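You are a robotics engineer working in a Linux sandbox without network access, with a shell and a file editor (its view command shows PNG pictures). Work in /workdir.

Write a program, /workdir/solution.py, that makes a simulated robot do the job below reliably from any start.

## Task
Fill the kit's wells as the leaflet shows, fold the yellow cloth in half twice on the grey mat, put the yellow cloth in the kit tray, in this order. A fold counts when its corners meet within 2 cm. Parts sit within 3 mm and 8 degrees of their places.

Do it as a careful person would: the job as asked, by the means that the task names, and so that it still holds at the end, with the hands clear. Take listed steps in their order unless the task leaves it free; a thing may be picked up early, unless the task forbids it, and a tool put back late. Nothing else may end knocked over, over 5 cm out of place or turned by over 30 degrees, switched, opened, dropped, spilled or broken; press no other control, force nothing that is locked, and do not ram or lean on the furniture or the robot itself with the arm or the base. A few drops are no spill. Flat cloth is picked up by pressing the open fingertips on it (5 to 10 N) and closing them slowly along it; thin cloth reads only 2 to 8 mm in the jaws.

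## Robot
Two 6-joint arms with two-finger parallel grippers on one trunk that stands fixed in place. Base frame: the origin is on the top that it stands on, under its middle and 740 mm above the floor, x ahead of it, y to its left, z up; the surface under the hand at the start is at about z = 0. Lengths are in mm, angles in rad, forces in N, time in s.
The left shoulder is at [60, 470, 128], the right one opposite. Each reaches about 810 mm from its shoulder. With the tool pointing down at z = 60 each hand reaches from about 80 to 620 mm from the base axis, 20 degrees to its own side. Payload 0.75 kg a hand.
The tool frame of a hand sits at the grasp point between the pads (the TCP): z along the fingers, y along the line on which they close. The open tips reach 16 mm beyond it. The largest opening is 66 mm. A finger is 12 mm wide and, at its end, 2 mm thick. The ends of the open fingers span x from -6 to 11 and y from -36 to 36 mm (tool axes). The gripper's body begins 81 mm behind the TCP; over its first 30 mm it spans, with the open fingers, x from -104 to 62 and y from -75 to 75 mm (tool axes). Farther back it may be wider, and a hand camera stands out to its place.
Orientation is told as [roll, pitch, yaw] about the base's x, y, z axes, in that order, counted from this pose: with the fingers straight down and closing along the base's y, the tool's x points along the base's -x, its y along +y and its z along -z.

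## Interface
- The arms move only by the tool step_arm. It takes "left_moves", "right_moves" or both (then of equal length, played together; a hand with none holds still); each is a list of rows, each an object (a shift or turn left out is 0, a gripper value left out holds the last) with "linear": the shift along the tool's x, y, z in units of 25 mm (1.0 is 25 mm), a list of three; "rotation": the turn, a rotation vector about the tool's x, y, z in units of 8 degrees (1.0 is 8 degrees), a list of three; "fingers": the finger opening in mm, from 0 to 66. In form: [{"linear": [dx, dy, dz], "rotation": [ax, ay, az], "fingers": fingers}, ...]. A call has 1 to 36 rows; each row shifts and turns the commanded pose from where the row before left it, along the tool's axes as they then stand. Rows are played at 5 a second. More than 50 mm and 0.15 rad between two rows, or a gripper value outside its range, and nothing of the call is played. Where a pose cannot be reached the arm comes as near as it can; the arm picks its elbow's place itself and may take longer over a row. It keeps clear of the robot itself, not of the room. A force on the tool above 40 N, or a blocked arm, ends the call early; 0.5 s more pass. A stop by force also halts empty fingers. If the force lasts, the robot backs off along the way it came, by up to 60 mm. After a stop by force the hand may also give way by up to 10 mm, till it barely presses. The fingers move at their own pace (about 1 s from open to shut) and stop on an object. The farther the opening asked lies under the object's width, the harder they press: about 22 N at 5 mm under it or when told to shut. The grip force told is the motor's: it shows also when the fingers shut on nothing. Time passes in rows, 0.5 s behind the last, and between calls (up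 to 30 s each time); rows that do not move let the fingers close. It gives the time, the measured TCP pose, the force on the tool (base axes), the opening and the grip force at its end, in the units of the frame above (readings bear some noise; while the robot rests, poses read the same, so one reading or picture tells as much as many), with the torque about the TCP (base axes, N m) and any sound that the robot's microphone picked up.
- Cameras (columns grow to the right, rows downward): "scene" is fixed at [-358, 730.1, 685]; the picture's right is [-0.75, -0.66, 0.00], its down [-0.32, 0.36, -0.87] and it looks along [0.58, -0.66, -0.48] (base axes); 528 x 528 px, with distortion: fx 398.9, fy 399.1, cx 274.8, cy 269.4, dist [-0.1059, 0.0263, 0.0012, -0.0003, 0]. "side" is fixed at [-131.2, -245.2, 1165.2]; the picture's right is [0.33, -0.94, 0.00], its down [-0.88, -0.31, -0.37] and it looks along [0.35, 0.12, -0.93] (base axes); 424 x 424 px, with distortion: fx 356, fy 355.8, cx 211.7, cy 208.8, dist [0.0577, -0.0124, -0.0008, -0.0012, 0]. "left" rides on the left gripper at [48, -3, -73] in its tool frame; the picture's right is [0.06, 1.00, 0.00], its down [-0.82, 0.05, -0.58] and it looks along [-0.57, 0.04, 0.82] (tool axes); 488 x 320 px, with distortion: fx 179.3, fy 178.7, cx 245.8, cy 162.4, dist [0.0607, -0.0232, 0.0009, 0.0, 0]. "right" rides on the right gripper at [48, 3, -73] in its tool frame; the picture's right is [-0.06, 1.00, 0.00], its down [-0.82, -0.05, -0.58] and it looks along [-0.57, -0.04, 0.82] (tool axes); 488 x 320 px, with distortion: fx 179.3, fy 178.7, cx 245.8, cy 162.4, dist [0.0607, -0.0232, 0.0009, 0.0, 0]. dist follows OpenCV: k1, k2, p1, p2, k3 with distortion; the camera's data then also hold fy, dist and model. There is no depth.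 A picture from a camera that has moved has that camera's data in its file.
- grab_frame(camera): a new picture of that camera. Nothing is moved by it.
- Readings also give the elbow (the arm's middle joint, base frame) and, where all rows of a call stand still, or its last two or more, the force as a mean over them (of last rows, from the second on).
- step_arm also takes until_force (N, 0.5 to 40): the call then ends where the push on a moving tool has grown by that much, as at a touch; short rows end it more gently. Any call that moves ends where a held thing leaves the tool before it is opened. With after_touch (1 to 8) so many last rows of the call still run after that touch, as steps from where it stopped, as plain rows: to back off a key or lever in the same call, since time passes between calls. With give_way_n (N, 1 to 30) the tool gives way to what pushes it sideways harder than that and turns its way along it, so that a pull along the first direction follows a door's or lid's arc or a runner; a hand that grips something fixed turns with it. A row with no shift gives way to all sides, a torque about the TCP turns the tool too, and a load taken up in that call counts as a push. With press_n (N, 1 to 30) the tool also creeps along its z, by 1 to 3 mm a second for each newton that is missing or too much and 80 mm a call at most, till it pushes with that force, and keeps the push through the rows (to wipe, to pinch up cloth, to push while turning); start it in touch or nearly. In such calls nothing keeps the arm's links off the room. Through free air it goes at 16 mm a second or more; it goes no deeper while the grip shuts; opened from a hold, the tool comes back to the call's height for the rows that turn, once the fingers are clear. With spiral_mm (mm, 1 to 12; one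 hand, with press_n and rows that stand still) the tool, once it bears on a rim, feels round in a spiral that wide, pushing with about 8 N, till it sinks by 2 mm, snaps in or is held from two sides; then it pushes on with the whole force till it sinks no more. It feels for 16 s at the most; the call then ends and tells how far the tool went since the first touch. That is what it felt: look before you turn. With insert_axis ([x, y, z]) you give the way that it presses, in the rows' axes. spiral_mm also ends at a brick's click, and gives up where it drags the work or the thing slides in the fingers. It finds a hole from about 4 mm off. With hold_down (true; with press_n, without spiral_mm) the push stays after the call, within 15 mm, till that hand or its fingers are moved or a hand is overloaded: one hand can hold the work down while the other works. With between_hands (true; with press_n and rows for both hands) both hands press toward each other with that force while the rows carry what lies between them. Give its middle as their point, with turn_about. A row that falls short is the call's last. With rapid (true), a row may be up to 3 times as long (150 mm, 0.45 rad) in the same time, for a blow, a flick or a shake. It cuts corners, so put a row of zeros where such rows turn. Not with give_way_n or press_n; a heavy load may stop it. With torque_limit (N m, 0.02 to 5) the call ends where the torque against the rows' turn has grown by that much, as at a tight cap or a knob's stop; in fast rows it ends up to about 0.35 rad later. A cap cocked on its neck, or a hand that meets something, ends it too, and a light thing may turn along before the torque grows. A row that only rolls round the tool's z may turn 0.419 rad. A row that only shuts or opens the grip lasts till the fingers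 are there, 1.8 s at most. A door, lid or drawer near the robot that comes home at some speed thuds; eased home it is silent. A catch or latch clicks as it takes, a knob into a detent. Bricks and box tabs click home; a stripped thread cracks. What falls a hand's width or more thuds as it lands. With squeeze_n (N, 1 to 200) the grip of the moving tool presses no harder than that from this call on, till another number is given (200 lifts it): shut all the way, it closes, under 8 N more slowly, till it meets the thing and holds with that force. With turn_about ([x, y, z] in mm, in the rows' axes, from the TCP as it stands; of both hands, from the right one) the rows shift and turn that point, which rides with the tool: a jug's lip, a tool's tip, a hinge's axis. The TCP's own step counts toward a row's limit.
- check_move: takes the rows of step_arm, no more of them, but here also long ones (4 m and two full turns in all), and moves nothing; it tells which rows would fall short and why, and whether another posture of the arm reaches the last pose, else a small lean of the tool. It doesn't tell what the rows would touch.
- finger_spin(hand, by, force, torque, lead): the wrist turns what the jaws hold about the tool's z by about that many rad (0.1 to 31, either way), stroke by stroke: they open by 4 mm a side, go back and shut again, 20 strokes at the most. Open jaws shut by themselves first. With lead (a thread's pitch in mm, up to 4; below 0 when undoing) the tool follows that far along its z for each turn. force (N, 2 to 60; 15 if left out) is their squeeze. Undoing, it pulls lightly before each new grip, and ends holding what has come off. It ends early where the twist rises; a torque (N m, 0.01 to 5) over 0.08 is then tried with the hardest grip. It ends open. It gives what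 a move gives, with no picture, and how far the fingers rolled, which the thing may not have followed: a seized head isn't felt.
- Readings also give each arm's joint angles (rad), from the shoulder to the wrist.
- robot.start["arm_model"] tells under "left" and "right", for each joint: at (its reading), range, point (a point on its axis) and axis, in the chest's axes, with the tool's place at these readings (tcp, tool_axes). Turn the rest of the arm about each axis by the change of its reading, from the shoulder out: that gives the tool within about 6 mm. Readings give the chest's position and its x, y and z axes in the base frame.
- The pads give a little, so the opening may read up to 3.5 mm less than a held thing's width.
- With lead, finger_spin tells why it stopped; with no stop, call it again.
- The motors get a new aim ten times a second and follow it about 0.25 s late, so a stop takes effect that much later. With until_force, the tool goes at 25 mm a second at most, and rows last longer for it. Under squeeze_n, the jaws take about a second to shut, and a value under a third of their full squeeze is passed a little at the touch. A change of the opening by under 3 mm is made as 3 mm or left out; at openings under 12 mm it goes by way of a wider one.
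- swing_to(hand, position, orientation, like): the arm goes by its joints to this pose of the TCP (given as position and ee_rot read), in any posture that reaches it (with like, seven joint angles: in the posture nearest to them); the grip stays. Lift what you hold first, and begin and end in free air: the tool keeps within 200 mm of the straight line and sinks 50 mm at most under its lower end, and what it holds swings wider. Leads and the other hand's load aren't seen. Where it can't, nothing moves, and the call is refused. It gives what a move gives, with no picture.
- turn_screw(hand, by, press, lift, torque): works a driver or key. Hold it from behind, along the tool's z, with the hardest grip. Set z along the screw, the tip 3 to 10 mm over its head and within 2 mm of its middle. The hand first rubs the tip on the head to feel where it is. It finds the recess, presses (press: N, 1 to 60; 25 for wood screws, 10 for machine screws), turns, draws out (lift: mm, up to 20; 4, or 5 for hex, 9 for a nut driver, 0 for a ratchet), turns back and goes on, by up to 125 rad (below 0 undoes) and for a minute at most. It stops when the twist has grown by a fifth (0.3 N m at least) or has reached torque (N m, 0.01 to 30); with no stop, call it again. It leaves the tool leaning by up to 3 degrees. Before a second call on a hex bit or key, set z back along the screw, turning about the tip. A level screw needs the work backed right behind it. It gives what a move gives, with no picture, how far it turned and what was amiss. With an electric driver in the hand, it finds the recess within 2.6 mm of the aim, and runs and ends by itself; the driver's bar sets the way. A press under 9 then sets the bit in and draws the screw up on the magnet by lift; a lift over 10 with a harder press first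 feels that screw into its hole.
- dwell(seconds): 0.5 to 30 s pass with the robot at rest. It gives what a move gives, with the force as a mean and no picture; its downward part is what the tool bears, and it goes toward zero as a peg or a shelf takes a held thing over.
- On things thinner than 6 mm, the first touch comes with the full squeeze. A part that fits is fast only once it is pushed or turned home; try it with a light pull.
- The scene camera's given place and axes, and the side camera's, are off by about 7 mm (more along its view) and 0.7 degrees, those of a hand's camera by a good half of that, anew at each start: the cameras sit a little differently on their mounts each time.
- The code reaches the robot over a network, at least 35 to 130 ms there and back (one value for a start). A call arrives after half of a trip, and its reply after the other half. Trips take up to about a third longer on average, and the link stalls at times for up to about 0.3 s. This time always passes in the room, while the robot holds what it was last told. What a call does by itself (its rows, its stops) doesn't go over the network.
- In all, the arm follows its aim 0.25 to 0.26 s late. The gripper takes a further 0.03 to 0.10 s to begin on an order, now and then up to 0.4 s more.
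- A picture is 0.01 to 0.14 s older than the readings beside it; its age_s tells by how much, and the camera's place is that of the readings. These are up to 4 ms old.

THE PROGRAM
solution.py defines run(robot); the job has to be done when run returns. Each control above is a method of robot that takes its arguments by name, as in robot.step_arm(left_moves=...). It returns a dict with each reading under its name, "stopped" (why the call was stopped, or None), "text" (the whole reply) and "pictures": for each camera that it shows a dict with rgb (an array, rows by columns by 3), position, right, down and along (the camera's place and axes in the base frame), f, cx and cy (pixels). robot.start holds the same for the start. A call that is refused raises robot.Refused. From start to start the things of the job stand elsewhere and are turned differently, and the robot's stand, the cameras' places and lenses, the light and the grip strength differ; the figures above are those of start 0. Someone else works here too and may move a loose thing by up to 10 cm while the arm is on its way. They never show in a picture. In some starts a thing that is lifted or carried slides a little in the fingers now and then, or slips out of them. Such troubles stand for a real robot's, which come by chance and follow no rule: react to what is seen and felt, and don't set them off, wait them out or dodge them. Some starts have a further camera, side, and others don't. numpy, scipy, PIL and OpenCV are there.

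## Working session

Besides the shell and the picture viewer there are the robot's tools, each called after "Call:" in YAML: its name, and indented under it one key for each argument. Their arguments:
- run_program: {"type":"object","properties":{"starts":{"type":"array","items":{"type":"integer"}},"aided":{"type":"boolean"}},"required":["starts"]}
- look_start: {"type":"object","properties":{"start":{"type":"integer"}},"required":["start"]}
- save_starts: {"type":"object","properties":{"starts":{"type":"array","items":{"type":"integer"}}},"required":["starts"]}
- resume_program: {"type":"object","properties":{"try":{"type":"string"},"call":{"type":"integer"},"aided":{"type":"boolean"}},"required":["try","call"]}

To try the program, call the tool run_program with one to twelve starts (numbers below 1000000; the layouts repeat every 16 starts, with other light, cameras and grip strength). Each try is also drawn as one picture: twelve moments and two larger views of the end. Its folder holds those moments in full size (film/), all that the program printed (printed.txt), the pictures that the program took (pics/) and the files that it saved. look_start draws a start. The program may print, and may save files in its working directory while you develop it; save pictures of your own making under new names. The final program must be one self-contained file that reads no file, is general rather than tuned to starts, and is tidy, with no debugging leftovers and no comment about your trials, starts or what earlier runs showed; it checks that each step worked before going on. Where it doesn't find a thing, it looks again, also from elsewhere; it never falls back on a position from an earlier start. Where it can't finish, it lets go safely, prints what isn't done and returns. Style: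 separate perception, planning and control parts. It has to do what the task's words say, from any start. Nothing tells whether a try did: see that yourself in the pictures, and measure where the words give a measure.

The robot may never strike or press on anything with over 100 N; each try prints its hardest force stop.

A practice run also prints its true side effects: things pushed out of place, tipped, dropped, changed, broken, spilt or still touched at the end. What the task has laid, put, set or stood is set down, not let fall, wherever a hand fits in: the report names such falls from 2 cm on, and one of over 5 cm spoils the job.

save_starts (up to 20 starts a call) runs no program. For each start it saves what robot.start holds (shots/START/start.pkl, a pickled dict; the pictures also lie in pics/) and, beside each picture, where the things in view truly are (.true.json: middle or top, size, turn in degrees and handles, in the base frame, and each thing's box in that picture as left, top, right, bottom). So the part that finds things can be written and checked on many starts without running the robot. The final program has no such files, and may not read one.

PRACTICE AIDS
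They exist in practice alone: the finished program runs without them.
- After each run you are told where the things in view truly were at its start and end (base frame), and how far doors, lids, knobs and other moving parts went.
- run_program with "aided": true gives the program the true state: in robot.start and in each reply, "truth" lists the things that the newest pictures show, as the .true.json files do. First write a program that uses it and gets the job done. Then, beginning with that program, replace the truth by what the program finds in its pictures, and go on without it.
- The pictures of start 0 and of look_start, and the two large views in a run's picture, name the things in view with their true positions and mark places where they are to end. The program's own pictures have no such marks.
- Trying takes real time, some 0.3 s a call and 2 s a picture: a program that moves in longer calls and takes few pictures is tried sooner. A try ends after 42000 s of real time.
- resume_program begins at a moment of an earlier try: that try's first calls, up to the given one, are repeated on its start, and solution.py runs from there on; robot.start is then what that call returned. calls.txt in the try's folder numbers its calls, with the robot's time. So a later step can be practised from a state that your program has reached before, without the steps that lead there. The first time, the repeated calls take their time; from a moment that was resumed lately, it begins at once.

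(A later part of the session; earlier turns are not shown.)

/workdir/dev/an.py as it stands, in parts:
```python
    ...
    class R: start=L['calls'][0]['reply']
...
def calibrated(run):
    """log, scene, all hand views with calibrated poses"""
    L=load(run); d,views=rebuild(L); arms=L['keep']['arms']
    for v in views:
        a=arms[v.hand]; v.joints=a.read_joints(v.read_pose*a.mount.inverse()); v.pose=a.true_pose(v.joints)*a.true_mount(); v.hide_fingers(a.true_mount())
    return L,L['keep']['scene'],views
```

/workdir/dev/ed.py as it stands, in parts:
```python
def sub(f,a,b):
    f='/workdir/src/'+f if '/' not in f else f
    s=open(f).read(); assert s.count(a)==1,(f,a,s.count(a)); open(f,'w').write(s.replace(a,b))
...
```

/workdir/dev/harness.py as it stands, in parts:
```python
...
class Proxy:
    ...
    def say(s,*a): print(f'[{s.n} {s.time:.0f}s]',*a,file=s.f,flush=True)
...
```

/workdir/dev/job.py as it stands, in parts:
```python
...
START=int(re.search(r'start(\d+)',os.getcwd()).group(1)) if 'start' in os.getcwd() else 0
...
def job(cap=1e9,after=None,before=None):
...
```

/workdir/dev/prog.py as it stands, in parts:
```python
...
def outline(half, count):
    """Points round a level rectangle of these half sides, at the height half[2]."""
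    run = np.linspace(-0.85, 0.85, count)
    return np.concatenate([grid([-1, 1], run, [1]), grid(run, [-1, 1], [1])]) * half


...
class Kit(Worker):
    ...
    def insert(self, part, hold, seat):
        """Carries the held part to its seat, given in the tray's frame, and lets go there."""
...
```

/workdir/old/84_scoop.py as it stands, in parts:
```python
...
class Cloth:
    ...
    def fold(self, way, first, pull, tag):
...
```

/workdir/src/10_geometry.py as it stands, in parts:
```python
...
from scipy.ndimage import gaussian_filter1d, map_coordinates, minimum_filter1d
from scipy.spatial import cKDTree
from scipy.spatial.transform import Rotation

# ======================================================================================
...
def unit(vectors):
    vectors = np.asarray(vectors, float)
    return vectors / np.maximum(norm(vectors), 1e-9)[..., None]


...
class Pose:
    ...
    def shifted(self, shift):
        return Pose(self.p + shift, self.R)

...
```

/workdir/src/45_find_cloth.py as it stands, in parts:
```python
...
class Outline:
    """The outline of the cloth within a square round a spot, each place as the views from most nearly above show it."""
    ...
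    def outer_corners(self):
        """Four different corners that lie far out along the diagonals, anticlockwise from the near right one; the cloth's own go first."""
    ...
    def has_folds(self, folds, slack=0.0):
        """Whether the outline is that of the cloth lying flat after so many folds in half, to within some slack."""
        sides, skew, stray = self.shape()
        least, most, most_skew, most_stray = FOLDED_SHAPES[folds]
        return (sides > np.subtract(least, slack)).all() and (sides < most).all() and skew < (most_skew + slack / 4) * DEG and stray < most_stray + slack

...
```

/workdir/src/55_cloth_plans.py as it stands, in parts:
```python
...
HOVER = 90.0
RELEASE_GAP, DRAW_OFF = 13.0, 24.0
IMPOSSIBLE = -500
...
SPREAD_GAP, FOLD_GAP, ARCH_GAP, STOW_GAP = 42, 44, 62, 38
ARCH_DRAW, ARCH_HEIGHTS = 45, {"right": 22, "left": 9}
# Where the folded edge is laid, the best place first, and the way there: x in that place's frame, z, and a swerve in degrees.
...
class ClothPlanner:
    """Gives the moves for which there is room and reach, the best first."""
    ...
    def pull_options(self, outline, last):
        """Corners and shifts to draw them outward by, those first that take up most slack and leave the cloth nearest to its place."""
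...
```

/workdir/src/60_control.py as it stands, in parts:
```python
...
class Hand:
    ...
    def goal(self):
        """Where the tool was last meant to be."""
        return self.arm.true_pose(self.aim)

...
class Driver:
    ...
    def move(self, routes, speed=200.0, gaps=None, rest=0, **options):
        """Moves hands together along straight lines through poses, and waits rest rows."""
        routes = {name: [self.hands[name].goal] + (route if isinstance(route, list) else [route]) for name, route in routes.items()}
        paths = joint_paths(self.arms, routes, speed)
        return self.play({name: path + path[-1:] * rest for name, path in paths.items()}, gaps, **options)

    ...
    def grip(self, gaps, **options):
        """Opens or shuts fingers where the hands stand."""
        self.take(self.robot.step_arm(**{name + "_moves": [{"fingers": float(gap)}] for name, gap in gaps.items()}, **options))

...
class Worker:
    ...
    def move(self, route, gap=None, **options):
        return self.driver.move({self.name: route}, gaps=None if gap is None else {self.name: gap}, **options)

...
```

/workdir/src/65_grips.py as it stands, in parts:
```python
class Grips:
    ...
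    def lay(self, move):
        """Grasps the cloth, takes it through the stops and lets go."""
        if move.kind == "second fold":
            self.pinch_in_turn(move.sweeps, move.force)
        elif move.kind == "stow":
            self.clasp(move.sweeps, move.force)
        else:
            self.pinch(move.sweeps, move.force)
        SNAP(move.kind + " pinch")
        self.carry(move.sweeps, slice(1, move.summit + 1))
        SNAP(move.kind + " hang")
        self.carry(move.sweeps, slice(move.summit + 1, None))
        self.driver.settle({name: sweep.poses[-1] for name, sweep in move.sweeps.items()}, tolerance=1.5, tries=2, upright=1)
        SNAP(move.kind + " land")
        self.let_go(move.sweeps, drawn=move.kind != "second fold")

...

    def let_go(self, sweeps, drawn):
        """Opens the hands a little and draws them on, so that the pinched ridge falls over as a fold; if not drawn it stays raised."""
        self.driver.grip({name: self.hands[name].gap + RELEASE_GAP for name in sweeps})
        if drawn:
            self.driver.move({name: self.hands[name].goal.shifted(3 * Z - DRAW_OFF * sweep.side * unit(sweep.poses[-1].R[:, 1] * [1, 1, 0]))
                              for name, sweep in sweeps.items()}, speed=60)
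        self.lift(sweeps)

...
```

```bash
cd /workdir && python3 - <<'E'
import sys; sys.path.insert(0,'dev')
from ed import *
sub('src/10_geometry.py','from scipy.spatial import cKDTree\n','from scipy.spatial import cKDTree\nfrom scipy.spatial.distance import pdist\n')
f='src/65_grips.py'
sub(f,'self.let_go(move.sweeps, drawn=move.kind != "second fold")','self.let_go(move.sweeps, PACKET_DRAW if move.kind == "second fold" else DRAW_OFF)')
sub(f,'''    def let_go(self, sweeps, drawn):
        """Opens the hands a little and draws them on, so that the pinched ridge falls over as a fold; if not drawn it stays raised."""
        self.driver.grip({name: self.hands[name].gap + RELEASE_GAP for name in sweeps})
        if drawn:
            self.driver.move({name: self.hands[name].goal.shifted(3 * Z - DRAW_OFF * sweep.side * unit(sweep.poses[-1].R[:, 1] * [1, 1, 0]))
                              for name, sweep in sweeps.items()}, speed=60)
''','''    def let_go(self, sweeps, draw):
        """Opens the hands a little and draws them on by some way, so that the pinched ridge leans or falls over as a fold."""
        self.driver.grip({name: self.hands[name].gap + RELEASE_GAP for name in sweeps})
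        self.driver.move({name: self.hands[name].goal.shifted(3 * Z - draw * sweep.side * unit(sweep.poses[-1].R[:, 1] * [1, 1, 0]))
                          for name, sweep in sweeps.items()}, speed=60)
''')
f='src/55_cloth_plans.py'
sub(f,'RELEASE_GAP, DRAW_OFF = 13.0, 24.0','RELEASE_GAP, DRAW_OFF, PACKET_DRAW = 13.0, 24.0, 0.0')
sub(f,'{"right": 22, "left": 9}','{"right": 22, "left": 13}')
E
cat > exps/039.py <<'E'
import sys; sys.path.insert(0,'/workdir/dev')
from job import *
def before(r):
    P.ARCH_HEIGHTS={"right":22,"left":(13,16)[START%2]}; P.PACKET_DRAW=(0,14,24)[START%3]; r.say('ARCH',P.ARCH_HEIGHTS,P.PACKET_DRAW)
def after(r,c,kind):
    if kind=='second fold' and not c.outline.has_folds(2): raise TimeUp
run=job(520,after,before)
E
cp exps/039.py solution.py; python3 dev/build.py; python3 dev/dryjob.py 140 | cut -c1-120; python3 dev/dry.py 2 8 | grep -v "^  "; python3 dev/drykit.py 2>&1 | tail -5
cat > /tmp/a.py <<'E'
import sys; sys.path.insert(0,'/workdir/dev')
from an import *
L,sc,vs=calibrated('038_start131'); pl=ClothPlanner(L['keep']['arms'],sc); off=L['keep']['off']
for k in (0,1):
    tag,a,b=L['keep']['looks'][k]; t=L['calls'][b-1]['truth']['yellow cloth']
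    o=Outline([v for v in vs if a<=v.index<b],sc,off(np.array(t['centre'])),400,2)
    print([(c.tip[:2],round(c.merit,2)) for c in o.outer_corners()]); c,s=next(pl.pull_options(o,np.inf)); print(c.tip,s)
E
python3 /tmp/a.py
```

```text
Done: the wells are filled, and the cloth is folded twice and lies in the tray.
[0 0s] ARCH {'right': 22, 'left': 13} 24
[9 8s] LOOK none 4 [[143, 136, 5], [208, 82, 1], [188, 31, 9], [273, 187, 1]] [56, 85, 115, 123, 140, 178] 0.26 63.0 | s
[9 8s] MOVE pull -4 {'left': (array([231.2, 151.2,   0.1]), array([   0.,    0., -100.]), array([   0.,    0., -100.]))}
[25 28s] LOOK pull 4 [[143, 136, 5], [208, 82, 1], [188, 31, 9], [273, 187, 1]] [56, 85, 115, 123, 140, 178] 0.26 63.0 |
[25 28s] MOVE first fold -55 {'right': (array([262.6,  22.6,   0.1]), array([   0.,    0., -100.]), array([   0.,    0.,
[55 75s] RESULT first fold pairs [56, 85, 115, 123, 140, 178] C [[-118, -21, 5], [-34, -25, 1], [-19, -78, 9], [-44, 98,
[55 75s] MOVE second fold -95 {'right': (array([254.6,  78.3,   0.7]), array([-10.,   7., -99.]), array([-19.,  15., -97
[69 96s] tent [[21, -111, 5], [25, -27, 1], [78, -12, 9], [-98, -37, 1]] [[0, -52, 57], [-3, 63, 31]] [62.0, 5.0]
[74 100s] tent down [[21, -111, 5], [25, -27, 1], [78, -12, 9], [-98, -37, 1]] [[-4, -57, 8], [-3, 63, 31]] [62.0, 5.0]
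[77 102s] second fold pinch [[21, -111, 5], [25, -27, 1], [78, -12, 9], [-98, -37, 1]] [[-4, -57, 8], [-3, 63, 31]] [5.0
[80 106s] second fold hang [[-38, -81, 5], [-35, 4, 1], [18, 19, 9], [-158, -9, 1]] [[-232, -50, 155], [-192, 56, 162]] 
[85 112s] second fold land [[-38, -81, 5], [-35, 4, 1], [18, 19, 9], [-158, -9, 1]] [[3, -54, 7], [-2, 56, 17]] [5.0, 5.
[97 127s] RESULT second fold pairs [56, 85, 115, 123, 140, 178] C [[-38, -81, 5], [-35, 4, 1], [18, 19, 9], [-158, -9, 1
[97 127s] MOVE stow -15 {'right': (array([175. ,  49.4,   5.5]), array([   0.,    0., -100.]), array([   0.,    0., -100
[119 154s] RESULT stow pairs [56, 85, 115, 123, 140, 178] C [[-412, 89, 5], [-353, 150, 1], [-303, 125, 9], [-451, 224, 
[119 154s] PRINT Done: the wells are filled, and the cloth is folded twice and lies in the tray.
[119 154s] real 6

2 0 408.59999999999985 10.153979063034058 {'hover2': 22.5, 'spread near pinch': 25.3, 'spread near land': 17.3, 'hover11': 18.7, 'hover12': 22.4, 'tent': 29.3, 'tent down': 27.4, 'second fold pinch': 27.4, 'second fold hang': 25.8, 'second fold land': 17.3, 'hover25': 18.6, 'hover26': 22.8}
8 0 405.5999999999999 13.88801622390747 {'hover2': 0.5, 'spread near pinch': 5.0, 'spread near land': 17.8, 'first fold land': 14.3, 'hover11': 22.5, 'hover12': 28.3, 'tent': 10.8, 'tent down': 17.1, 'second fold pinch': 17.1, 'second fold hang': 19.0, 'second fold land': 13.6, 'hover25': 22.6, 'hover26': 29.0}
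Traceback (most recent call last):
  File "/workdir/dev/drykit.py", line 6, in <module>
    S=pickle.load(open('/workdir/dev/scenes.pkl','rb')); k=int(sys.argv[1])
                                                               ~~~~~~~~^^^
IndexError: list index out of range
[(array([215. ,   6.2]), np.float64(0.29)), (array([335.1,  65.7]), np.float64(0.19)), (array([281.3, 198.6]), np.float64(0.83)), (array([155.6, 144.7]), np.float64(0.23))]
[281.3 198.6   0. ] [115.  157.5   0. ]
[(array([165.5, 119. ]), np.float64(0.31)), (array([429.8,  88.4]), np.float64(0.84)), (array([354.9, 374.6]), np.float64(0.84)), (array([122.3, 207.8]), np.float64(0.92))]
[165.5 119.    0. ] [ -33.8 -176.8    0. ]
```

```bash
cd /workdir
(for i in $(seq 1 120); do echo $(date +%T) $(free -m | awk '/Mem/{print $3,$7}') $(ps -eo rss,comm | awk '/python/{n++; if($1>m)m=$1} END{print n,m/1000}'); sleep 20; done > /tmp/mem.log 2>&1 &)
```

```text
(no output)
```

Call:
run_program:
  starts: [140,141,142,143,144,145,146,147,148,149,150]
  aided: true

```text
start 140: the program ran to its end; ended at 528 s after 349 calls; force stops 0; side effects: none; picture: runs/039_start140/film.png
truly, at the start (base frame, mm): swab tube middle [353.0, 23.0, 42.0], turned 160.0 degrees; air blower middle [311.0, -51.0, 49.0], turned -8.0 degrees; dust brush middle [331.0, -145.0, 35.0], turned 135.0 degrees; spray bottle middle [376.0, -217.0, 51.0], turned -71.0 degrees; putty jar middle [376.0, -402.0, 23.0], turned -127.0 degrees; yellow cloth middle [113.0, 116.0, 20.0], its own corners [[45.0, 178.0, 4.0], [105.0, 121.0, 1.0], [67.0, 81.0, 35.0], [168.0, 216.0, 1.0]], 27% lying open; grey mat top [272.0, -70.0, 0.0], turned -90.0 degrees; kit tray top [93.0, -220.0, 4.0], turned -90.0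 degrees; leaflet middle [528.0, -72.0, 133.0], turned -91.0 degrees; kit tray middle [125.0, -220.0, 15.0], turned -90.0 degrees
truly, at the end (base frame, mm): swab tube middle [227.0, -278.0, 46.0], turned 141.0 degrees; air blower middle [226.0, -230.0, 53.0], turned -9.0 degrees; dust brush middle [225.0, -320.0, 39.0], turned 120.0 degrees; spray bottle middle [225.0, -122.0, 55.0], turned -40.0 degrees; putty jar middle [225.0, -175.0, 27.0], turned -56.0 degrees; yellow cloth middle [90.0, -225.0, 9.0], its own corners [[16.0, -155.0, 5.0], [21.0, -149.0, 9.0], [24.0, -146.0, 9.0], [18.0, -175.0, 10.0]], 26% lying open; grey mat top [272.0, -70.0, 0.0], turned -90.0 degrees; kit tray top [93.0, -220.0, 4.0], turned -90.0 degrees; kit tray middle [125.0, -220.0, 15.0], turned -90.0 degrees; scrap tray middle [237.0, 685.0, 12.0], turned -90.0 degrees; new charging board middle [107.0, 700.0, 15.0], turned -90.0 degrees; parts board middle [107.0, 700.0, 7.0], turned -90.0 degrees; leaflet middle [528.0, -72.0, 133.0], turned -91.0 degrees
Done: the wells are filled, and the cloth is folded twice and lies in the tray.

start 141: the program ran to its end; ended at 455 s after 310 calls; force stops 0; side effects: none; picture: runs/039_start141/film.png
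truly, at the start (base frame, mm): swab tube middle [338.0, 3.0, 42.0], turned 64.0 degrees; air blower middle [360.0, -377.0, 49.0], turned -96.0 degrees; dust brush middle [259.0, -16.0, 35.0], turned 178.0 degrees; spray bottle middle [315.0, -234.0, 51.0], turned -35.0 degrees; putty jar middle [324.0, -312.0, 23.0], turned 71.0 degrees; yellow cloth middle [169.0, 60.0, 20.0], its own corners [[102.0, 128.0, 1.0], [162.0, 65.0, 1.0], [119.0, 28.0, 29.0], [228.0, 160.0, 1.0]], 26% lying open; grey mat top [272.0, -70.0, 0.0], turned -90.0 degrees; kit tray top [93.0, -220.0, 4.0], turned -90.0 degrees; scrap tray middle [237.0, 685.0, 12.0], turned -90.0 degrees; leaflet middle [436.0, 860.0, 133.0], turned -90.0 degrees; new charging board middle [107.0, 700.0, 15.0], turned -90.0 degrees; kit tray middle [125.0, -220.0, 15.0], turned -90.0 degrees; parts board middle [107.0, 700.0, 7.0], turned -90.0 degrees; leaflet middle [507.0, -87.0, 133.0], turned -94.0 degrees
truly, at the end (base frame, mm): swab tube middle [225.0, -278.0, 46.0], turned 50.0 degrees; air blower middle [227.0, -230.0, 53.0], turned -81.0 degrees; dust brush middle [225.0, -319.0, 39.0], turned 148.0 degrees; spray bottle middle [226.0, -121.0, 55.0], turned -20.0 degrees; putty jar middle [226.0, -175.0, 27.0], turned 101.0 degrees; yellow cloth middle [94.0, -225.0, 8.0], its own corners [[14.0, -180.0, 5.0], [27.0, -147.0, 5.0], [29.0, -146.0, 6.0], [33.0, -144.0, 9.0]], 28% lying open; grey mat top [272.0, -70.0, 0.0], turned -90.0 degrees; kit tray top [93.0, -220.0, 4.0], turned -90.0 degrees; kit tray middle [125.0, -220.0, 15.0], turned -90.0 degrees; scrap tray middle [237.0, 685.0, 12.0], turned -90.0 degrees; new charging board middle [107.0, 700.0, 15.0], turned -90.0 degrees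; leaflet middle [507.0, -87.0, 133.0], turned -94.0 degrees; parts board middle [107.0, 700.0, 7.0], turned -90.0 degrees
Done: the wells are filled, and the cloth is folded twice and lies in the tray.

start 142: the program ran to its end; ended at 411 s after 293 calls; force stops 0; side effects: none; picture: runs/039_start142/film.png
truly, at the start (base frame, mm): swab tube middle [343.0, -132.0, 42.0], turned 14.0 degrees; air blower middle [367.0, -382.0, 49.0], turned 29.0 degrees; dust brush middle [375.0, -299.0, 35.0], turned 90.0 degrees; spray bottle middle [348.0, -453.0, 51.0], turned 174.0 degrees; putty jar middle [326.0, -239.0, 23.0], turned -9.0 degrees; yellow cloth middle [129.0, 65.0, 21.0], its own corners [[45.0, 128.0, 8.0], [110.0, 61.0, 1.0], [87.0, 5.0, 12.0], [231.0, 154.0, 1.0]], 30% lying open; grey mat top [272.0, -70.0, 0.0], turned -90.0 degrees; kit tray top [93.0, -220.0, 4.0], turned -90.0 degrees; leaflet middle [519.0, -31.0, 133.0], turned -90.0 degrees; kit tray middle [125.0, -220.0, 15.0], turned -90.0 degrees
truly, at the end (base frame, mm): swab tube middle [225.0, -278.0, 46.0], turned 14.0 degrees; air blower middle [225.0, -230.0, 53.0], turned 73.0 degrees; dust brush middle [225.0, -320.0, 39.0], turned 104.0 degrees; spray bottle middle [225.0, -122.0, 55.0], turned -127.0 degrees; putty jar middle [225.0, -175.0, 27.0], turned 6.0 degrees; yellow cloth middle [91.0, -226.0, 8.0], its own corners [[23.0, -150.0, 5.0], [27.0, -150.0, 9.0], [23.0, -150.0, 14.0], [13.0, -178.0, 9.0]], 27% lying open; grey mat top [272.0, -70.0, 0.0], turned -90.0 degrees; kit tray top [93.0, -220.0, 4.0], turned -90.0 degrees; kit tray middle [125.0, -220.0, 15.0], turned -90.0 degrees; scrap tray middle [237.0, 685.0, 12.0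], turned -90.0 degrees; parts board middle [107.0, 700.0, 7.0], turned -90.0 degrees; leaflet middle [519.0, -31.0, 133.0], turned -90.0 degrees
Done: the wells are filled, and the cloth is folded twice and lies in the tray.

start 143: the program ran to its end; ended at 434 s after 298 calls; force stops 0; side effects: none; picture: runs/039_start143/film.png
truly, at the start (base frame, mm): swab tube middle [346.0, -3.0, 42.0], turned 165.0 degrees; air blower middle [340.0, -234.0, 49.0], turned 127.0 degrees; dust brush middle [308.0, -105.0, 35.0], turned -108.0 degrees; spray bottle middle [312.0, -342.0, 51.0], turned -37.0 degrees; putty jar middle [285.0, -454.0, 23.0], turned 85.0 degrees; yellow cloth middle [165.0, 88.0, 22.0], its own corners [[72.0, 122.0, 11.0], [151.0, 91.0, 1.0], [164.0, 44.0, 38.0], [205.0, 194.0, 1.0]], 26% lying open; grey mat top [272.0, -70.0, 0.0], turned -90.0 degrees; kit tray top [93.0, -220.0, 4.0], turned -90.0 degrees; leaflet middle [532.0, -119.0, 133.0], turned -90.0 degrees; kit tray middle [125.0, -220.0, 15.0], turned -90.0 degrees
truly, at the end (base frame, mm): swab tube middle [226.0, -278.0, 46.0], turned 149.0 degrees; air blower middle [227.0, -230.0, 53.0], turned 141.0 degrees; dust brush middle [225.0, -319.0, 39.0], turned -123.0 degrees; spray bottle middle [226.0, -122.0, 55.0], turned 8.0 degrees; putty jar middle [226.0, -175.0, 27.0], turned 145.0 degrees; yellow cloth middle [92.0, -221.0, 8.0], its own corners [[22.0, -152.0, 18.0], [22.0, -154.0, 5.0], [25.0, -152.0, 9.0], [25.0, -149.0, 17.0]], 27% lying open; grey mat top [272.0, -70.0, 0.0], turned -90.0 degrees; kit tray top [93.0, -220.0, 4.0], turned -90.0 degrees; kit tray middle [125.0, -220.0, 15.0], turned -90.0 degrees; scrap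 tray middle [237.0, 685.0, 12.0], turned -90.0 degrees; parts board middle [107.0, 700.0, 7.0], turned -90.0 degrees; leaflet middle [532.0, -119.0, 133.0], turned -90.0 degrees
Done: the wells are filled, and the cloth is folded twice and lies in the tray.

start 144: the program ran to its end; ended at 434 s after 301 calls; force stops 0; side effects: none; picture: runs/039_start144/film.png
truly, at the start (base frame, mm): swab tube middle [387.0, -113.0, 42.0], turned -172.0 degrees; air blower middle [360.0, -43.0, 49.0], turned 151.0 degrees; dust brush middle [282.0, -16.0, 35.0], turned 162.0 degrees; spray bottle middle [383.0, -176.0, 51.0], turned 110.0 degrees; putty jar middle [234.0, -447.0, 23.0], turned 171.0 degrees; yellow cloth middle [123.0, 81.0, 19.0], its own corners [[64.0, 159.0, 2.0], [108.0, 85.0, 1.0], [104.0, -70.0, 18.0], [218.0, 158.0, 1.0]], 34% lying open; grey mat top [272.0, -70.0, 0.0], turned -90.0 degrees; kit tray top [93.0, -220.0, 4.0], turned -90.0 degrees; leaflet middle [526.0, -70.0, 133.0], turned -90.0 degrees; kit tray middle [125.0, -220.0, 15.0], turned -90.0 degrees
truly, at the end (base frame, mm): swab tube middle [226.0, -278.0, 46.0], turned -156.0 degrees; air blower middle [227.0, -230.0, 53.0], turned 152.0 degrees; dust brush middle [226.0, -319.0, 39.0], turned 134.0 degrees; spray bottle middle [227.0, -122.0, 55.0], turned 126.0 degrees; putty jar middle [226.0, -175.0, 27.0], turned -129.0 degrees; yellow cloth middle [95.0, -219.0, 7.0], its own corners [[26.0, -149.0, 14.0], [26.0, -151.0, 5.0], [28.0, -149.0, 7.0], [26.0, -146.0, 12.0]], 26% lying open; grey mat top [272.0, -70.0, 0.0], turned -90.0 degrees; kit tray top [93.0, -220.0, 4.0], turned -90.0 degrees; kit tray middle [125.0, -220.0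, 15.0], turned -90.0 degrees; scrap tray middle [237.0, 685.0, 12.0], turned -90.0 degrees; parts board middle [107.0, 700.0, 7.0], turned -90.0 degrees; leaflet middle [526.0, -70.0, 133.0], turned -90.0 degrees
Done: the wells are filled, and the cloth is folded twice and lies in the tray.

start 145: the program ran to its end; ended at 526 s after 335 calls; force stops 0; side effects: none; picture: runs/039_start145/film.png
truly, at the start (base frame, mm): swab tube middle [222.0, -388.0, 42.0], turned 154.0 degrees; air blower middle [341.0, -320.0, 49.0], turned 7.0 degrees; dust brush middle [396.0, -107.0, 35.0], turned -61.0 degrees; spray bottle middle [253.0, -461.0, 51.0], turned 87.0 degrees; putty jar middle [422.0, -440.0, 23.0], turned -50.0 degrees; yellow cloth middle [159.0, 97.0, 20.0], its own corners [[88.0, 152.0, 15.0], [149.0, 95.0, 1.0], [111.0, 55.0, 19.0], [198.0, 194.0, 2.0]], 26% lying open; grey mat top [272.0, -70.0, 0.0], turned -90.0 degrees; kit tray top [93.0, -220.0, 4.0], turned -90.0 degrees; kit tray middle [125.0, -220.0, 15.0], turned -90.0 degrees; scrap tray middle [237.0, 685.0, 12.0], turned -90.0 degrees; leaflet middle [436.0, 860.0, 133.0], turned -90.0 degrees; new charging board middle [107.0, 700.0, 15.0], turned -90.0 degrees; parts board middle [107.0, 700.0, 7.0], turned -90.0 degrees; leaflet middle [526.0, -70.0, 133.0], turned -90.0 degrees
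truly, at the end (base frame, mm): swab tube middle [225.0, -278.0, 46.0], turned 169.0 degrees; air blower middle [227.0, -229.0, 53.0], turned 36.0 degrees; dust brush middle [225.0, -320.0, 39.0], turned -46.0 degrees; spray bottle middle [226.0, -121.0, 55.0], turned 147.0 degrees; putty jar middle [225.0, -174.0, 27.0], turned 12.0 degrees; yellow cloth middle [201.0, 86.0, 13.0], its own corners [[273.0, 49.0, 5.0], [303.0, 241.0, 6.0], [157.0, 89.0, 1.0], [91.0, -20.0, 5.0]], 39% lying open; grey mat top [272.0, -70.0, 0.0], turned -90.0 degrees; kit tray top [93.0, -220.0, 4.0], turned -90.0 degrees; kit tray middle [125.0, -220.0, 15.0], turned -90.0 degrees; leaflet middle [526.0, -70.0, 133.0], turned -90.0 degrees

start 146: the program ran to its end; ended at 491 s after 350 calls; force stops 0; side effects: none; picture: runs/039_start146/film.png
truly, at the start (base frame, mm): swab tube middle [318.0, -190.0, 42.0], turned 9.0 degrees; air blower middle [322.0, -406.0, 49.0], turned 173.0 degrees; dust brush middle [314.0, -60.0, 35.0], turned -148.0 degrees; spray bottle middle [508.0, -360.0, 51.0], turned 13.0 degrees; putty jar middle [343.0, -321.0, 23.0], turned -48.0 degrees; yellow cloth middle [225.0, 87.0, 22.0], its own corners [[141.0, 137.0, 5.0], [207.0, 84.0, 1.0], [187.0, 32.0, 9.0], [271.0, 189.0, 1.0]], 26% lying open; grey mat top [272.0, -70.0, 0.0], turned -90.0 degrees; kit tray top [93.0, -220.0, 4.0], turned -90.0 degrees; scrap tray middle [237.0, 685.0, 12.0], turned -90.0 degrees; kit tray middle [125.0, -220.0, 15.0], turned -90.0 degrees; leaflet middle [436.0, 860.0, 133.0], turned -90.0 degrees
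truly, at the end (base frame, mm): swab tube middle [225.0, -278.0, 46.0], turned 9.0 degrees; air blower middle [226.0, -230.0, 53.0], turned -143.0 degrees; dust brush middle [225.0, -318.0, 39.0], turned -172.0 degrees; spray bottle middle [226.0, -121.0, 55.0], turned 57.0 degrees; putty jar middle [226.0, -173.0, 27.0], turned -27.0 degrees; yellow cloth middle [89.0, -218.0, 7.0], its own corners [[18.0, -153.0, 11.0], [17.0, -153.0, 5.0], [17.0, -148.0, 6.0], [16.0, -148.0, 9.0]], 25% lying open; grey mat top [272.0, -70.0, 0.0], turned -90.0 degrees; kit tray top [93.0, -220.0, 4.0], turned -90.0 degrees; kit tray middle [125.0, -220.0, 15.0], turned -90.0 degrees; scrap tray middle [237.0, 685.0, 12.0], turned -90.0 degrees; new charging board middle [107.0, 700.0, 15.0], turned -90.0 degrees; parts board middle [107.0, 700.0, 7.0], turned -90.0 degrees; leaflet middle [494.0, 34.0, 133.0], turned -93.0 degrees
Done: the wells are filled, and the cloth is folded twice and lies in the tray.

start 147: the program ran to its end; ended at 447 s after 311 calls; force stops 0; side effects: none; picture: runs/039_start147/film.png
truly, at the start (base frame, mm): swab tube middle [306.0, 11.0, 42.0], turned -102.0 degrees; air blower middle [336.0, -263.0, 49.0], turned 91.0 degrees; dust brush middle [398.0, -360.0, 35.0], turned -177.0 degrees; spray bottle middle [311.0, -344.0, 51.0], turned -143.0 degrees; putty jar middle [416.0, -433.0, 23.0], turned -75.0 degrees; yellow cloth middle [233.0, 100.0, 22.0], its own corners [[152.0, 150.0, 5.0], [220.0, 94.0, 1.0], [197.0, 60.0, 22.0], [280.0, 206.0, 1.0]], 24% lying open; grey mat top [272.0, -70.0, 0.0], turned -90.0 degrees; kit tray top [93.0, -220.0, 4.0], turned -90.0 degrees; leaflet middle [527.0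, -95.0, 133.0], turned -91.0 degrees; kit tray middle [125.0, -220.0, 15.0], turned -90.0 degrees
truly, at the end (base frame, mm): swab tube middle [225.0, -278.0, 46.0], turned -117.0 degrees; air blower middle [225.0, -229.0, 53.0], turned 105.0 degrees; dust brush middle [225.0, -320.0, 39.0], turned -162.0 degrees; spray bottle middle [226.0, -122.0, 55.0], turned -98.0 degrees; putty jar middle [226.0, -174.0, 27.0], turned -15.0 degrees; yellow cloth middle [89.0, -217.0, 8.0], its own corners [[19.0, -150.0, 5.0], [26.0, -142.0, 9.0], [22.0, -141.0, 12.0], [22.0, -148.0, 13.0]], 26% lying open; grey mat top [272.0, -70.0, 0.0], turned -90.0 degrees; kit tray top [93.0, -220.0, 4.0], turned -90.0 degrees; kit tray middle [125.0, -220.0, 15.0], turned -90.0 degrees; scrap tray middle [237.0, 685.0, 12.0], turned -90.0 degrees; new charging board middle [107.0, 700.0, 15.0], turned -90.0 degrees; parts board middle [107.0, 700.0, 7.0], turned -90.0 degrees; leaflet middle [527.0, -95.0, 133.0], turned -91.0 degrees
Done: the wells are filled, and the cloth is folded twice and lies in the tray.

start 148: the program ran to its end; ended at 382 s after 268 calls; force stops 0; side effects: none; picture: runs/039_start148/film.png
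truly, at the start (base frame, mm): swab tube middle [264.0, -8.0, 42.0], turned 162.0 degrees; air blower middle [323.0, -110.0, 49.0], turned -92.0 degrees; dust brush middle [325.0, -4.0, 35.0], turned -9.0 degrees; spray bottle middle [334.0, -185.0, 51.0], turned 121.0 degrees; putty jar middle [325.0, -302.0, 23.0], turned 23.0 degrees; yellow cloth middle [151.0, 102.0, 20.0], its own corners [[68.0, 150.0, 6.0], [132.0, 86.0, 1.0], [170.0, -30.0, 27.0], [228.0, 200.0, 1.0]], 31% lying open; grey mat top [272.0, -70.0, 0.0], turned -90.0 degrees; kit tray top [93.0, -220.0, 4.0], turned -90.0 degrees; leaflet middle [500.0, -136.0, 133.0], turned -92.0 degrees; kit tray middle [125.0, -220.0, 15.0], turned -90.0 degrees
truly, at the end (base frame, mm): swab tube middle [226.0, -278.0, 46.0], turned 147.0 degrees; air blower middle [226.0, -231.0, 53.0], turned -92.0 degrees; dust brush middle [225.0, -320.0, 39.0], turned -40.0 degrees; spray bottle middle [226.0, -122.0, 55.0], turned 136.0 degrees; putty jar middle [226.0, -174.0, 27.0], turned 54.0 degrees; yellow cloth middle [90.0, -217.0, 7.0], its own corners [[20.0, -150.0, 11.0], [18.0, -151.0, 5.0], [18.0, -146.0, 6.0], [22.0, -145.0, 10.0]], 27% lying open; grey mat top [272.0, -70.0, 0.0], turned -90.0 degrees; kit tray top [93.0, -220.0, 4.0], turned -90.0 degrees; kit tray middle [125.0, -220.0, 15.0], turned -90.0 degrees; scrap tray middle [237.0, 685.0, 12.0], turned -90.0 degrees; leaflet middle [500.0, -136.0, 133.0], turned -92.0 degrees; parts board middle [107.0, 700.0, 7.0], turned -90.0 degrees
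Done: the wells are filled, and the cloth is folded twice and lies in the tray.

start 149: the program ran to its end; ended at 503 s after 358 calls; force stops 0; side effects: none; picture: runs/039_start149/film.png
truly, at the start (base frame, mm): swab tube middle [354.0, -346.0, 42.0], turned 5.0 degrees; air blower middle [310.0, -440.0, 49.0], turned -113.0 degrees; dust brush middle [347.0, -68.0, 35.0], turned -154.0 degrees; spray bottle middle [374.0, -245.0, 51.0], turned -150.0 degrees; putty jar middle [298.0, -242.0, 23.0], turned -179.0 degrees; yellow cloth middle [220.0, 62.0, 23.0], its own corners [[167.0, 145.0, 7.0], [204.0, 58.0, 1.0], [152.0, 38.0, 1.0], [315.0, 104.0, 1.0]], 23% lying open; grey mat top [272.0, -70.0, 0.0], turned -90.0 degrees; kit tray top [93.0, -220.0, 4.0], turned -90.0 degrees; kit tray middle [125.0, -220.0, 15.0], turned -90.0 degrees; leaflet middle [524.0, -128.0, 133.0], turned -93.0 degrees; scrap tray middle [237.0, 685.0, 12.0], turned -90.0 degrees; leaflet middle [436.0, 860.0, 133.0], turned -90.0 degrees
truly, at the end (base frame, mm): swab tube middle [225.0, -278.0, 46.0], turned 35.0 degrees; air blower middle [225.0, -230.0, 53.0], turned -65.0 degrees; dust brush middle [225.0, -319.0, 39.0], turned -170.0 degrees; spray bottle middle [226.0, -121.0, 55.0], turned -120.0 degrees; putty jar middle [225.0, -174.0, 27.0], turned -124.0 degrees; yellow cloth middle [94.0, -226.0, 8.0], its own corners [[10.0, -179.0, 5.0], [29.0, -150.0, 5.0], [31.0, -148.0, 6.0], [32.0, -147.0, 10.0]], 28% lying open; grey mat top [272.0, -70.0, 0.0], turned -90.0 degrees; kit tray top [93.0, -220.0, 4.0], turned -90.0 degrees; kit tray middle [125.0, -220.0, 15.0], turned -90.0 degrees; scrap tray middle [237.0,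 685.0, 12.0], turned -90.0 degrees; parts board middle [107.0, 700.0, 7.0], turned -90.0 degrees; leaflet middle [524.0, -128.0, 133.0], turned -93.0 degrees
Not done: put the folded cloth in the tray.  Reason: the cloth lies in the tray, but its folds have shifted.

start 150: the program ran to its end; ended at 448 s after 312 calls; force stops 0; side effects: none; picture: runs/039_start150/film.png
truly, at the start (base frame, mm): swab tube middle [247.0, -26.0, 42.0], turned 55.0 degrees; air blower middle [333.0, -232.0, 49.0], turned -8.0 degrees; dust brush middle [361.0, -5.0, 35.0], turned 151.0 degrees; spray bottle middle [268.0, -422.0, 51.0], turned -173.0 degrees; putty jar middle [376.0, -393.0, 23.0], turned -88.0 degrees; yellow cloth middle [208.0, 52.0, 21.0], its own corners [[151.0, 126.0, 6.0], [201.0, 50.0, 1.0], [159.0, 36.0, 39.0], [279.0, 141.0, 1.0]], 26% lying open; grey mat top [272.0, -70.0, 0.0], turned -90.0 degrees; kit tray top [93.0, -220.0, 4.0], turned -90.0 degrees; leaflet middle [526.0, -70.0, 133.0], turned -90.0 degrees; kit tray middle [125.0, -220.0, 15.0], turned -90.0 degrees
truly, at the end (base frame, mm): swab tube middle [226.0, -278.0, 46.0], turned 40.0 degrees; air blower middle [225.0, -230.0, 53.0], turned 7.0 degrees; dust brush middle [225.0, -319.0, 39.0], turned 121.0 degrees; spray bottle middle [226.0, -122.0, 55.0], turned -128.0 degrees; putty jar middle [225.0, -175.0, 27.0], turned -42.0 degrees; yellow cloth middle [92.0, -222.0, 8.0], its own corners [[16.0, -158.0, 5.0], [20.0, -155.0, 11.0], [25.0, -149.0, 11.0], [24.0, -151.0, 13.0]], 27% lying open; grey mat top [272.0, -70.0, 0.0], turned -90.0 degrees; kit tray top [93.0, -220.0, 4.0], turned -90.0 degrees; kit tray middle [125.0, -220.0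, 15.0], turned -90.0 degrees; scrap tray middle [237.0, 685.0, 12.0], turned -90.0 degrees; new charging board middle [107.0, 700.0, 15.0], turned -90.0 degrees; parts board middle [107.0, 700.0, 7.0], turned -90.0 degrees; leaflet middle [526.0, -70.0, 133.0], turned -90.0 degrees
Done: the wells are filled, and the cloth is folded twice and lies in the tray.
```

```bash
cd /workdir && sed -n '1p;5p;20p;50p;80p;110p' /tmp/mem.log; for s in $(seq 140 150); do echo "== $s"; grep -E "ARCH|RESULT|tent down|second fold (pinch|land)|HINDERED|STOP|Trace|time up" runs/039_start$s/log.txt | cut -c1-210;  awk '/MOVE stow/{f=1} f' runs/039_start$s/log.txt | grep -E "touch|pinched" | tr '\n' ' '; echo; done
```

```text
17:26:30 397 3587 1 14.788
17:27:50 1017 2967 23 109.308
17:32:51 3032 952 23 287.932
17:42:52 3037 946 23 288.948
17:52:52 3037 947 23 288.972
18:02:53 610 3374 3 288.164
== 140
[0 0s] ARCH {'right': 22, 'left': 13} 24
[108 155s] STOP stopped in row 7 (right hand): the held thing left the tool; the commanded pose is now the measured one
[108 155s] HINDERED putty jar the part has slipped or met something 1.0
[279 431s] RESULT first fold pairs [2, 6, 295, 296, 298, 300] C [[-115, -155, 2], [-116, -153, 1], [-130, 145, 1], [-135, 141, 1]] 13.0 | seen 49 [147, 149, 294, 302] 1.9 4.3 ok
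[299 462s] tent down [[115, -88, 3], [115, -90, 1], [-122, -84, 1], [-118, -86, 2]] [[1, -59, 12], [2, 58, 18]] [62.1, 3.1]
[302 465s] second fold pinch [[112, -88, 3], [112, -90, 1], [-121, -83, 1], [-118, -85, 2]] [[0, -59, 12], [2, 58, 18]] [4.2, 3.1]
[310 476s] second fold land [[-101, -95, 1], [-110, -91, 3], [-117, -90, 4], [-113, -89, 6]] [[1, -54, 10], [-2, 57, 11]] [4.2, 3.2]
[322 492s] RESULT second fold pairs [3, 5, 6, 11, 16, 17] C [[-86, -100, 1], [-95, -96, 4], [-102, -94, 4], [-99, -94, 6]] 18.0 | seen 25 [148, 152, 152, 155] 1.7 4.9 ok
[349 528s] RESULT stow pairs [4, 9, 13, 21, 26, 30] C [[-135, -64, 5], [-141, -58, 9], [-144, -55, 9], [-115, -64, 10]] 36.0 | seen 24 [142, 143, 147, 162] 5.2 4.8 ok
[334 508s] touch r [-1.4 -1.5  5.1] [335 510s] pinched r 0N gap 3.2 
== 141
[0 0s] ARCH {'right': 22, 'left': 16} 0
[242 357s] RESULT first fold pairs [1, 2, 295, 296, 297, 297] C [[-133, 134, 2], [-107, -160, 7], [-107, -160, 6], [-133, 136, 1]] 12.0 | seen 49 [146, 150, 297, 298] 0.7 4.1 ok
[261 387s] tent down [[-118, -84, 3], [119, -89, 7], [120, -89, 6], [-120, -87, 1]] [[0, -58, 15], [1, 57, 18]] [62.0, 3.0]
[264 395s] second fold pinch [[-99, -93, 2], [113, -90, 7], [116, -89, 6], [-117, -86, 1]] [[1, -55, 16], [1, 57, 19]] [4.4, 3.0]
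[271 404s] second fold land [[-114, -89, 6], [-118, -87, 1], [-131, -82, 1], [-131, -82, 4]] [[0, -56, 10], [-1, 57, 10]] [4.4, 3.1]
[283 420s] RESULT second fold pairs [3, 7, 13, 14, 19, 19] C [[-114, -89, 6], [-119, -86, 1], [-131, -82, 1], [-132, -81, 4]] 27.0 | seen 26 [147, 151, 151, 163] 3.8 8.6 ok
[310 455s] RESULT stow pairs [2, 5, 8, 35, 37, 41] C [[-110, -69, 5], [-142, -53, 5], [-142, -51, 6], [-144, -47, 9]] 24.0 | seen 26 [141, 146, 162, 165] 7.6 14.9 ok
[295 435s] touch r [-0.3 -1.   3.9] [296 437s] pinched r 1N gap 3.4 
== 142
[0 0s] ARCH {'right': 22, 'left': 13} 14
[226 322s] RESULT first fold pairs [10, 10, 290, 297, 297, 304] C [[-126, -150, 8], [-126, -143, 1], [-125, 153, 4], [-132, 147, 3]] 12.0 | seen 49 [145, 150, 293, 304] 3.1 5.7 ok
[245 350s] tent down [[116, -88, 8], [111, -89, 1], [-122, -85, 5], [-114, -90, 5]] [[0, -58, 12], [2, 56, 19]] [61.5, 3.1]
[248 354s] second fold pinch [[113, -90, 9], [111, -89, 1], [-116, -88, 5], [-105, -93, 3]] [[-1, -58, 13], [2, 56, 20]] [4.4, 3.1]
[256 365s] second fold land [[-68, -96, 1], [-105, -93, 3], [-108, -102, 6], [-97, -103, 6]] [[1, -55, 10], [1, 56, 10]] [3.7, 3.1]
[268 380s] RESULT second fold pairs [8, 15, 18, 29, 39, 41] C [[-63, -101, 1], [-102, -99, 3], [-104, -106, 6], [-90, -110, 6]] 26.0 | seen 25 [145, 150, 153, 159] 4.1 6.9 ok
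[293 411s] RESULT stow pairs [6, 6, 9, 30, 30, 31] C [[-139, -56, 5], [-139, -52, 9], [-139, -56, 14], [-113, -69, 9]] 36.0 | seen 25 [142, 144, 160, 161] 7.2 11.1 ok
[277 392s] touch r [-0.5  0.4 -0.5] [278 394s] pinched r 1N gap 2.7 
== 143
[0 0s] ARCH {'right': 22, 'left': 16} 24
[230 336s] RESULT first fold pairs [5, 18, 292, 293, 294, 295] C [[-137, 137, 4], [-105, -153, 20], [-108, -156, 2], [-132, 138, 3]] 20.0 | seen 48 [146, 148, 296, 296] 0.5 4.2 ok
[251 367s] tent down [[-117, -87, 4], [117, -79, 20], [119, -84, 3], [-120, -85, 3]] [[-1, -58, 15], [0, 57, 20]] [61.7, 3.0]
[254 375s] second fold pinch [[-110, -89, 4], [111, -81, 21], [113, -86, 3], [-116, -86, 3]] [[1, -58, 14], [1, 58, 21]] [4.7, 3.0]
[262 387s] second fold land [[-107, -94, 12], [-102, -89, 1], [-113, -88, 3], [-116, -89, 10]] [[0, -53, 11], [-3, 56, 11]] [3.9, 3.0]
[274 402s] RESULT second fold pairs [7, 8, 12, 12, 15, 17] C [[-95, -99, 13], [-87, -97, 1], [-99, -95, 3], [-101, -95, 10]] 18.0 | seen 25 [146, 150, 151, 154] 2.9 3.5 ok
[298 434s] RESULT stow pairs [4, 5, 9, 9, 13, 13] C [[-136, -58, 18], [-134, -58, 5], [-136, -55, 9], [-139, -54, 17]] 18.0 | seen 24 [145, 146, 147, 148] 1.3 2.6 ok
[282 414s] touch r [ 0.6 -0.3  0.4] [283 416s] pinched r 1N gap 3.9 
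== 144
[0 0s] ARCH {'right': 22, 'left': 13} 0
[229 329s] RESULT first fold pairs [8, 13, 290, 294, 297, 301] C [[-123, 152, 4], [-124, -142, 14], [-122, -150, 3], [-130, 148, 3]] 14.0 | seen 49 [146, 147, 296, 301] 1.6 4.5 ok
[251 366s] tent down [[-125, -79, 5], [119, -84, 14], [127, -83, 3], [-121, -86, 3]] [[0, -57, 13], [3, 57, 20]] [61.5, 4.5]
[254 374s] second fold pinch [[-117, -83, 5], [110, -86, 14], [116, -86, 3], [-117, -87, 3]] [[2, -56, 14], [3, 57, 21]] [4.8, 4.5]
[262 385s] second fold land [[-116, -90, 8], [-103, -84, 1], [-116, -87, 1], [-120, -89, 7]] [[0, -53, 10], [-1, 56, 10]] [3.9, 4.5]
[274 401s] RESULT second fold pairs [3, 7, 7, 13, 16, 18] C [[-117, -90, 8], [-103, -86, 1], [-116, -88, 1], [-120, -90, 7]] 19.0 | seen 24 [144, 149, 150, 151] 4.3 3.9 ok
[301 434s] RESULT stow pairs [3, 4, 6, 7, 9, 9] C [[-139, -53, 14], [-137, -53, 5], [-139, -51, 7], [-142, -53, 12]] 18.0 | seen 24 [146, 146, 147, 149] 1.8 2.7 ok
[286 415s] touch r [-0.2 -0.8  1.3] [287 417s] pinched r 0N gap 3.6 
== 145
[0 0s] ARCH {'right': 22, 'left': 16} 14
[244 362s] RESULT first fold pairs [5, 10, 295, 296, 299, 300] C [[-136, 131, 2], [-98, -162, 3], [-88, -165, 3], [-131, 131, 1]] 23.0 | seen 48 [142, 150, 295, 299] 2.1 6.1 ok
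[264 398s] tent down [[-125, -80, 5], [125, -76, 6], [135, -71, 4], [-127, -80, 1]] [[2, -57, 16], [0, 55, 19]] [61.9, 2.4]
[267 406s] HINDERED a hand has missed the cloth
[335 526s] time up

== 146
[0 0s] ARCH {'right': 22, 'left': 13} 24
[102 136s] STOP stopped in row 6 (right hand): the held thing left the tool; the commanded pose is now the measured one
[102 136s] HINDERED putty jar the part has slipped or met something 0.0
[200 265s] STOP stopped in row 3 (left hand): the held thing left the tool; the commanded pose is now the measured one
[279 393s] RESULT first fold pairs [5, 5, 294, 295, 298, 299] C [[-132, 147, 2], [-131, -148, 9], [-133, -147, 5], [-130, 151, 1]] 11.0 | seen 49 [147, 149, 292, 300] 1.8 5.0 ok
[299 427s] tent down [[-120, -85, 3], [118, -84, 8], [119, -87, 5], [-124, -86, 1]] [[0, -58, 12], [-1, 56, 22]] [62.0, 3.2]
[302 430s] second fold pinch [[-109, -89, 3], [116, -83, 8], [117, -87, 5], [-115, -88, 1]] [[2, -56, 14], [-1, 56, 23]] [3.6, 3.2]
[310 441s] second fold land [[-108, -92, 6], [-103, -86, 1], [-114, -86, 1], [-117, -92, 3]] [[-1, -53, 12], [0, 56, 10]] [3.6, 3.2]
[322 456s] RESULT second fold pairs [7, 7, 7, 10, 11, 16] C [[-90, -100, 6], [-82, -96, 1], [-93, -96, 1], [-97, -102, 3]] 18.0 | seen 25 [145, 152, 153, 153] 2.1 3.0 ok
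[350 491s] RESULT stow pairs [3, 5, 6, 6, 6, 7] C [[-137, -62, 11], [-137, -63, 5], [-142, -62, 6], [-142, -63, 9]] 19.0 | seen 24 [145, 146, 147, 150] 1.4 1.7 ok
[334 471s] touch r [ 0.6 -0.9  5.2] [335 473s] pinched r 2N gap 3.2 
== 147
[0 0s] ARCH {'right': 22, 'left': 16} 0
[241 349s] RESULT first fold pairs [4, 7, 291, 294, 297, 300] C [[-108, -158, 2], [-107, -154, 1], [-132, 142, 3], [-135, 136, 3]] 14.0 | seen 48 [144, 145, 296, 302] 1.9 5.6 ok
[260 382s] tent down [[115, -86, 2], [114, -87, 1], [-124, -84, 4], [-117, -86, 4]] [[-1, -56, 15], [0, 56, 24]] [61.8, 3.9]
[263 386s] second fold pinch [[115, -85, 2], [113, -86, 1], [-118, -87, 3], [-111, -88, 3]] [[1, -58, 15], [0, 56, 25]] [3.9, 3.9]
[271 397s] second fold land [[-99, -91, 1], [-116, -85, 2], [-117, -91, 5], [-107, -93, 7]] [[0, -51, 11], [0, 55, 12]] [3.9, 3.9]
[283 412s] RESULT second fold pairs [7, 7, 9, 12, 18, 19] C [[-102, -93, 1], [-119, -86, 2], [-120, -93, 5], [-113, -92, 6]] 20.0 | seen 25 [150, 151, 151, 156] 2.0 3.7 ok
[311 447s] RESULT stow pairs [5, 7, 8, 9, 11, 12] C [[-139, -60, 5], [-146, -53, 9], [-148, -56, 12], [-141, -57, 13]] 26.0 | seen 25 [145, 149, 149, 154] 3.2 2.9 ok
[295 427s] touch r [-0.8  0.2  6.1] [296 429s] pinched r 0N gap 2.5 
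== 148
[0 0s] ARCH {'right': 22, 'left': 13} 14
[198 279s] RESULT first fold pairs [4, 8, 295, 296, 297, 297] C [[-135, 147, 3], [-129, -149, 13], [-132, -148, 5], [-131, 148, 2]] 13.0 | seen 48 [148, 148, 291, 299] 1.8 4.3 ok
[217 309s] tent down [[-121, -85, 3], [120, -84, 13], [121, -89, 5], [-123, -84, 2]] [[0, -59, 14], [2, 56, 21]] [62.4, 3.2]
[220 319s] second fold pinch [[-119, -84, 3], [111, -87, 13], [113, -89, 5], [-121, -83, 2]] [[-2, -61, 11], [2, 56, 23]] [4.3, 3.2]
[228 330s] second fold land [[-113, -89, 7], [-102, -88, 1], [-112, -88, 1], [-116, -89, 6]] [[0, -54, 10], [-1, 57, 10]] [4.1, 3.2]
[240 346s] RESULT second fold pairs [2, 6, 6, 10, 13, 14] C [[-107, -91, 7], [-96, -91, 1], [-106, -91, 1], [-109, -91, 6]] 19.0 | seen 25 [148, 150, 150, 153] 2.3 2.4 ok
[268 382s] RESULT stow pairs [5, 5, 6, 6, 7, 9] C [[-139, -60, 11], [-139, -62, 5], [-144, -61, 6], [-144, -57, 10]] 17.0 | seen 24 [146, 146, 150, 152] 2.3 2.5 ok
[252 361s] touch r [ 0.3 -0.2  3.7] [253 363s] pinched r 1N gap 3.8 
== 149
[0 0s] ARCH {'right': 22, 'left': 16} 24
[287 401s] RESULT first fold pairs [4, 5, 296, 297, 298, 299] C [[-133, 148, 1], [-126, -149, 8], [-126, -148, 4], [-129, 150, 1]] 12.0 | seen 49 [148, 150, 296, 300] 1.8 2.8 ok
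[307 434s] tent down [[-121, -87, 2], [124, -84, 7], [124, -85, 4], [-124, -86, 1]] [[0, -57, 16], [1, 57, 21]] [61.9, 4.5]
[310 442s] second fold pinch [[-113, -90, 3], [115, -87, 6], [117, -89, 4], [-117, -88, 1]] [[1, -56, 16], [1, 58, 22]] [5.0, 4.5]
[318 452s] second fold land [[-117, -91, 4], [-116, -84, 1], [-127, -81, 1], [-128, -84, 5]] [[0, -57, 9], [0, 57, 11]] [4.5, 4.8]
[330 468s] RESULT second fold pairs [5, 11, 11, 12, 21, 21] C [[-97, -97, 1], [-103, -88, 1], [-114, -85, 1], [-115, -86, 6]] 25.0 | seen 27 [148, 153, 160, 162] 4.1 11.4 ok
[354 500s] RESULT stow pairs [3, 4, 7, 35, 37, 39] C [[-111, -72, 5], [-138, -50, 5], [-140, -48, 6], [-141, -47, 10]] 23.0 | seen 26 [141, 147, 163, 170] 8.4 19.5 not
[338 479s] touch r [-1.9  0.4 -0.2] [339 482s] pinched r 2N gap 3.4 
== 150
[0 0s] ARCH {'right': 22, 'left': 13} 0
[244 352s] RESULT first fold pairs [4, 7, 297, 297, 297, 297] C [[-108, -157, 3], [-105, -157, 1], [-126, 139, 1], [-133, 138, 1]] 15.0 | seen 49 [146, 148, 299, 300] 0.9 5.1 ok
[263 386s] tent down [[117, -85, 3], [120, -86, 1], [-122, -84, 2], [-119, -87, 2]] [[0, -58, 13], [2, 56, 19]] [61.9, 4.9]
[266 389s] second fold pinch [[111, -87, 3], [114, -87, 1], [-120, -83, 2], [-117, -87, 2]] [[0, -57, 11], [2, 56, 20]] [4.6, 4.9]
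[274 400s] second fold land [[-100, -96, 1], [-109, -93, 5], [-118, -90, 6], [-114, -91, 7]] [[1, -55, 9], [0, 56, 10]] [4.2, 4.6]
[286 415s] RESULT second fold pairs [3, 7, 10, 11, 18, 20] C [[-100, -96, 1], [-109, -92, 5], [-119, -89, 6], [-116, -90, 7]] 18.0 | seen 26 [150, 151, 152, 157] 1.5 6.6 ok
[312 448s] RESULT stow pairs [3, 6, 8, 8, 13, 14] C [[-133, -64, 5], [-136, -60, 11], [-141, -54, 11], [-139, -55, 13]] 19.0 | seen 25 [145, 149, 151, 158] 3.3 4.5 ok
[296 428s] touch r [ 0.3 -0.4  2.9] [297 430s] pinched r 0N gap 3.4 
```

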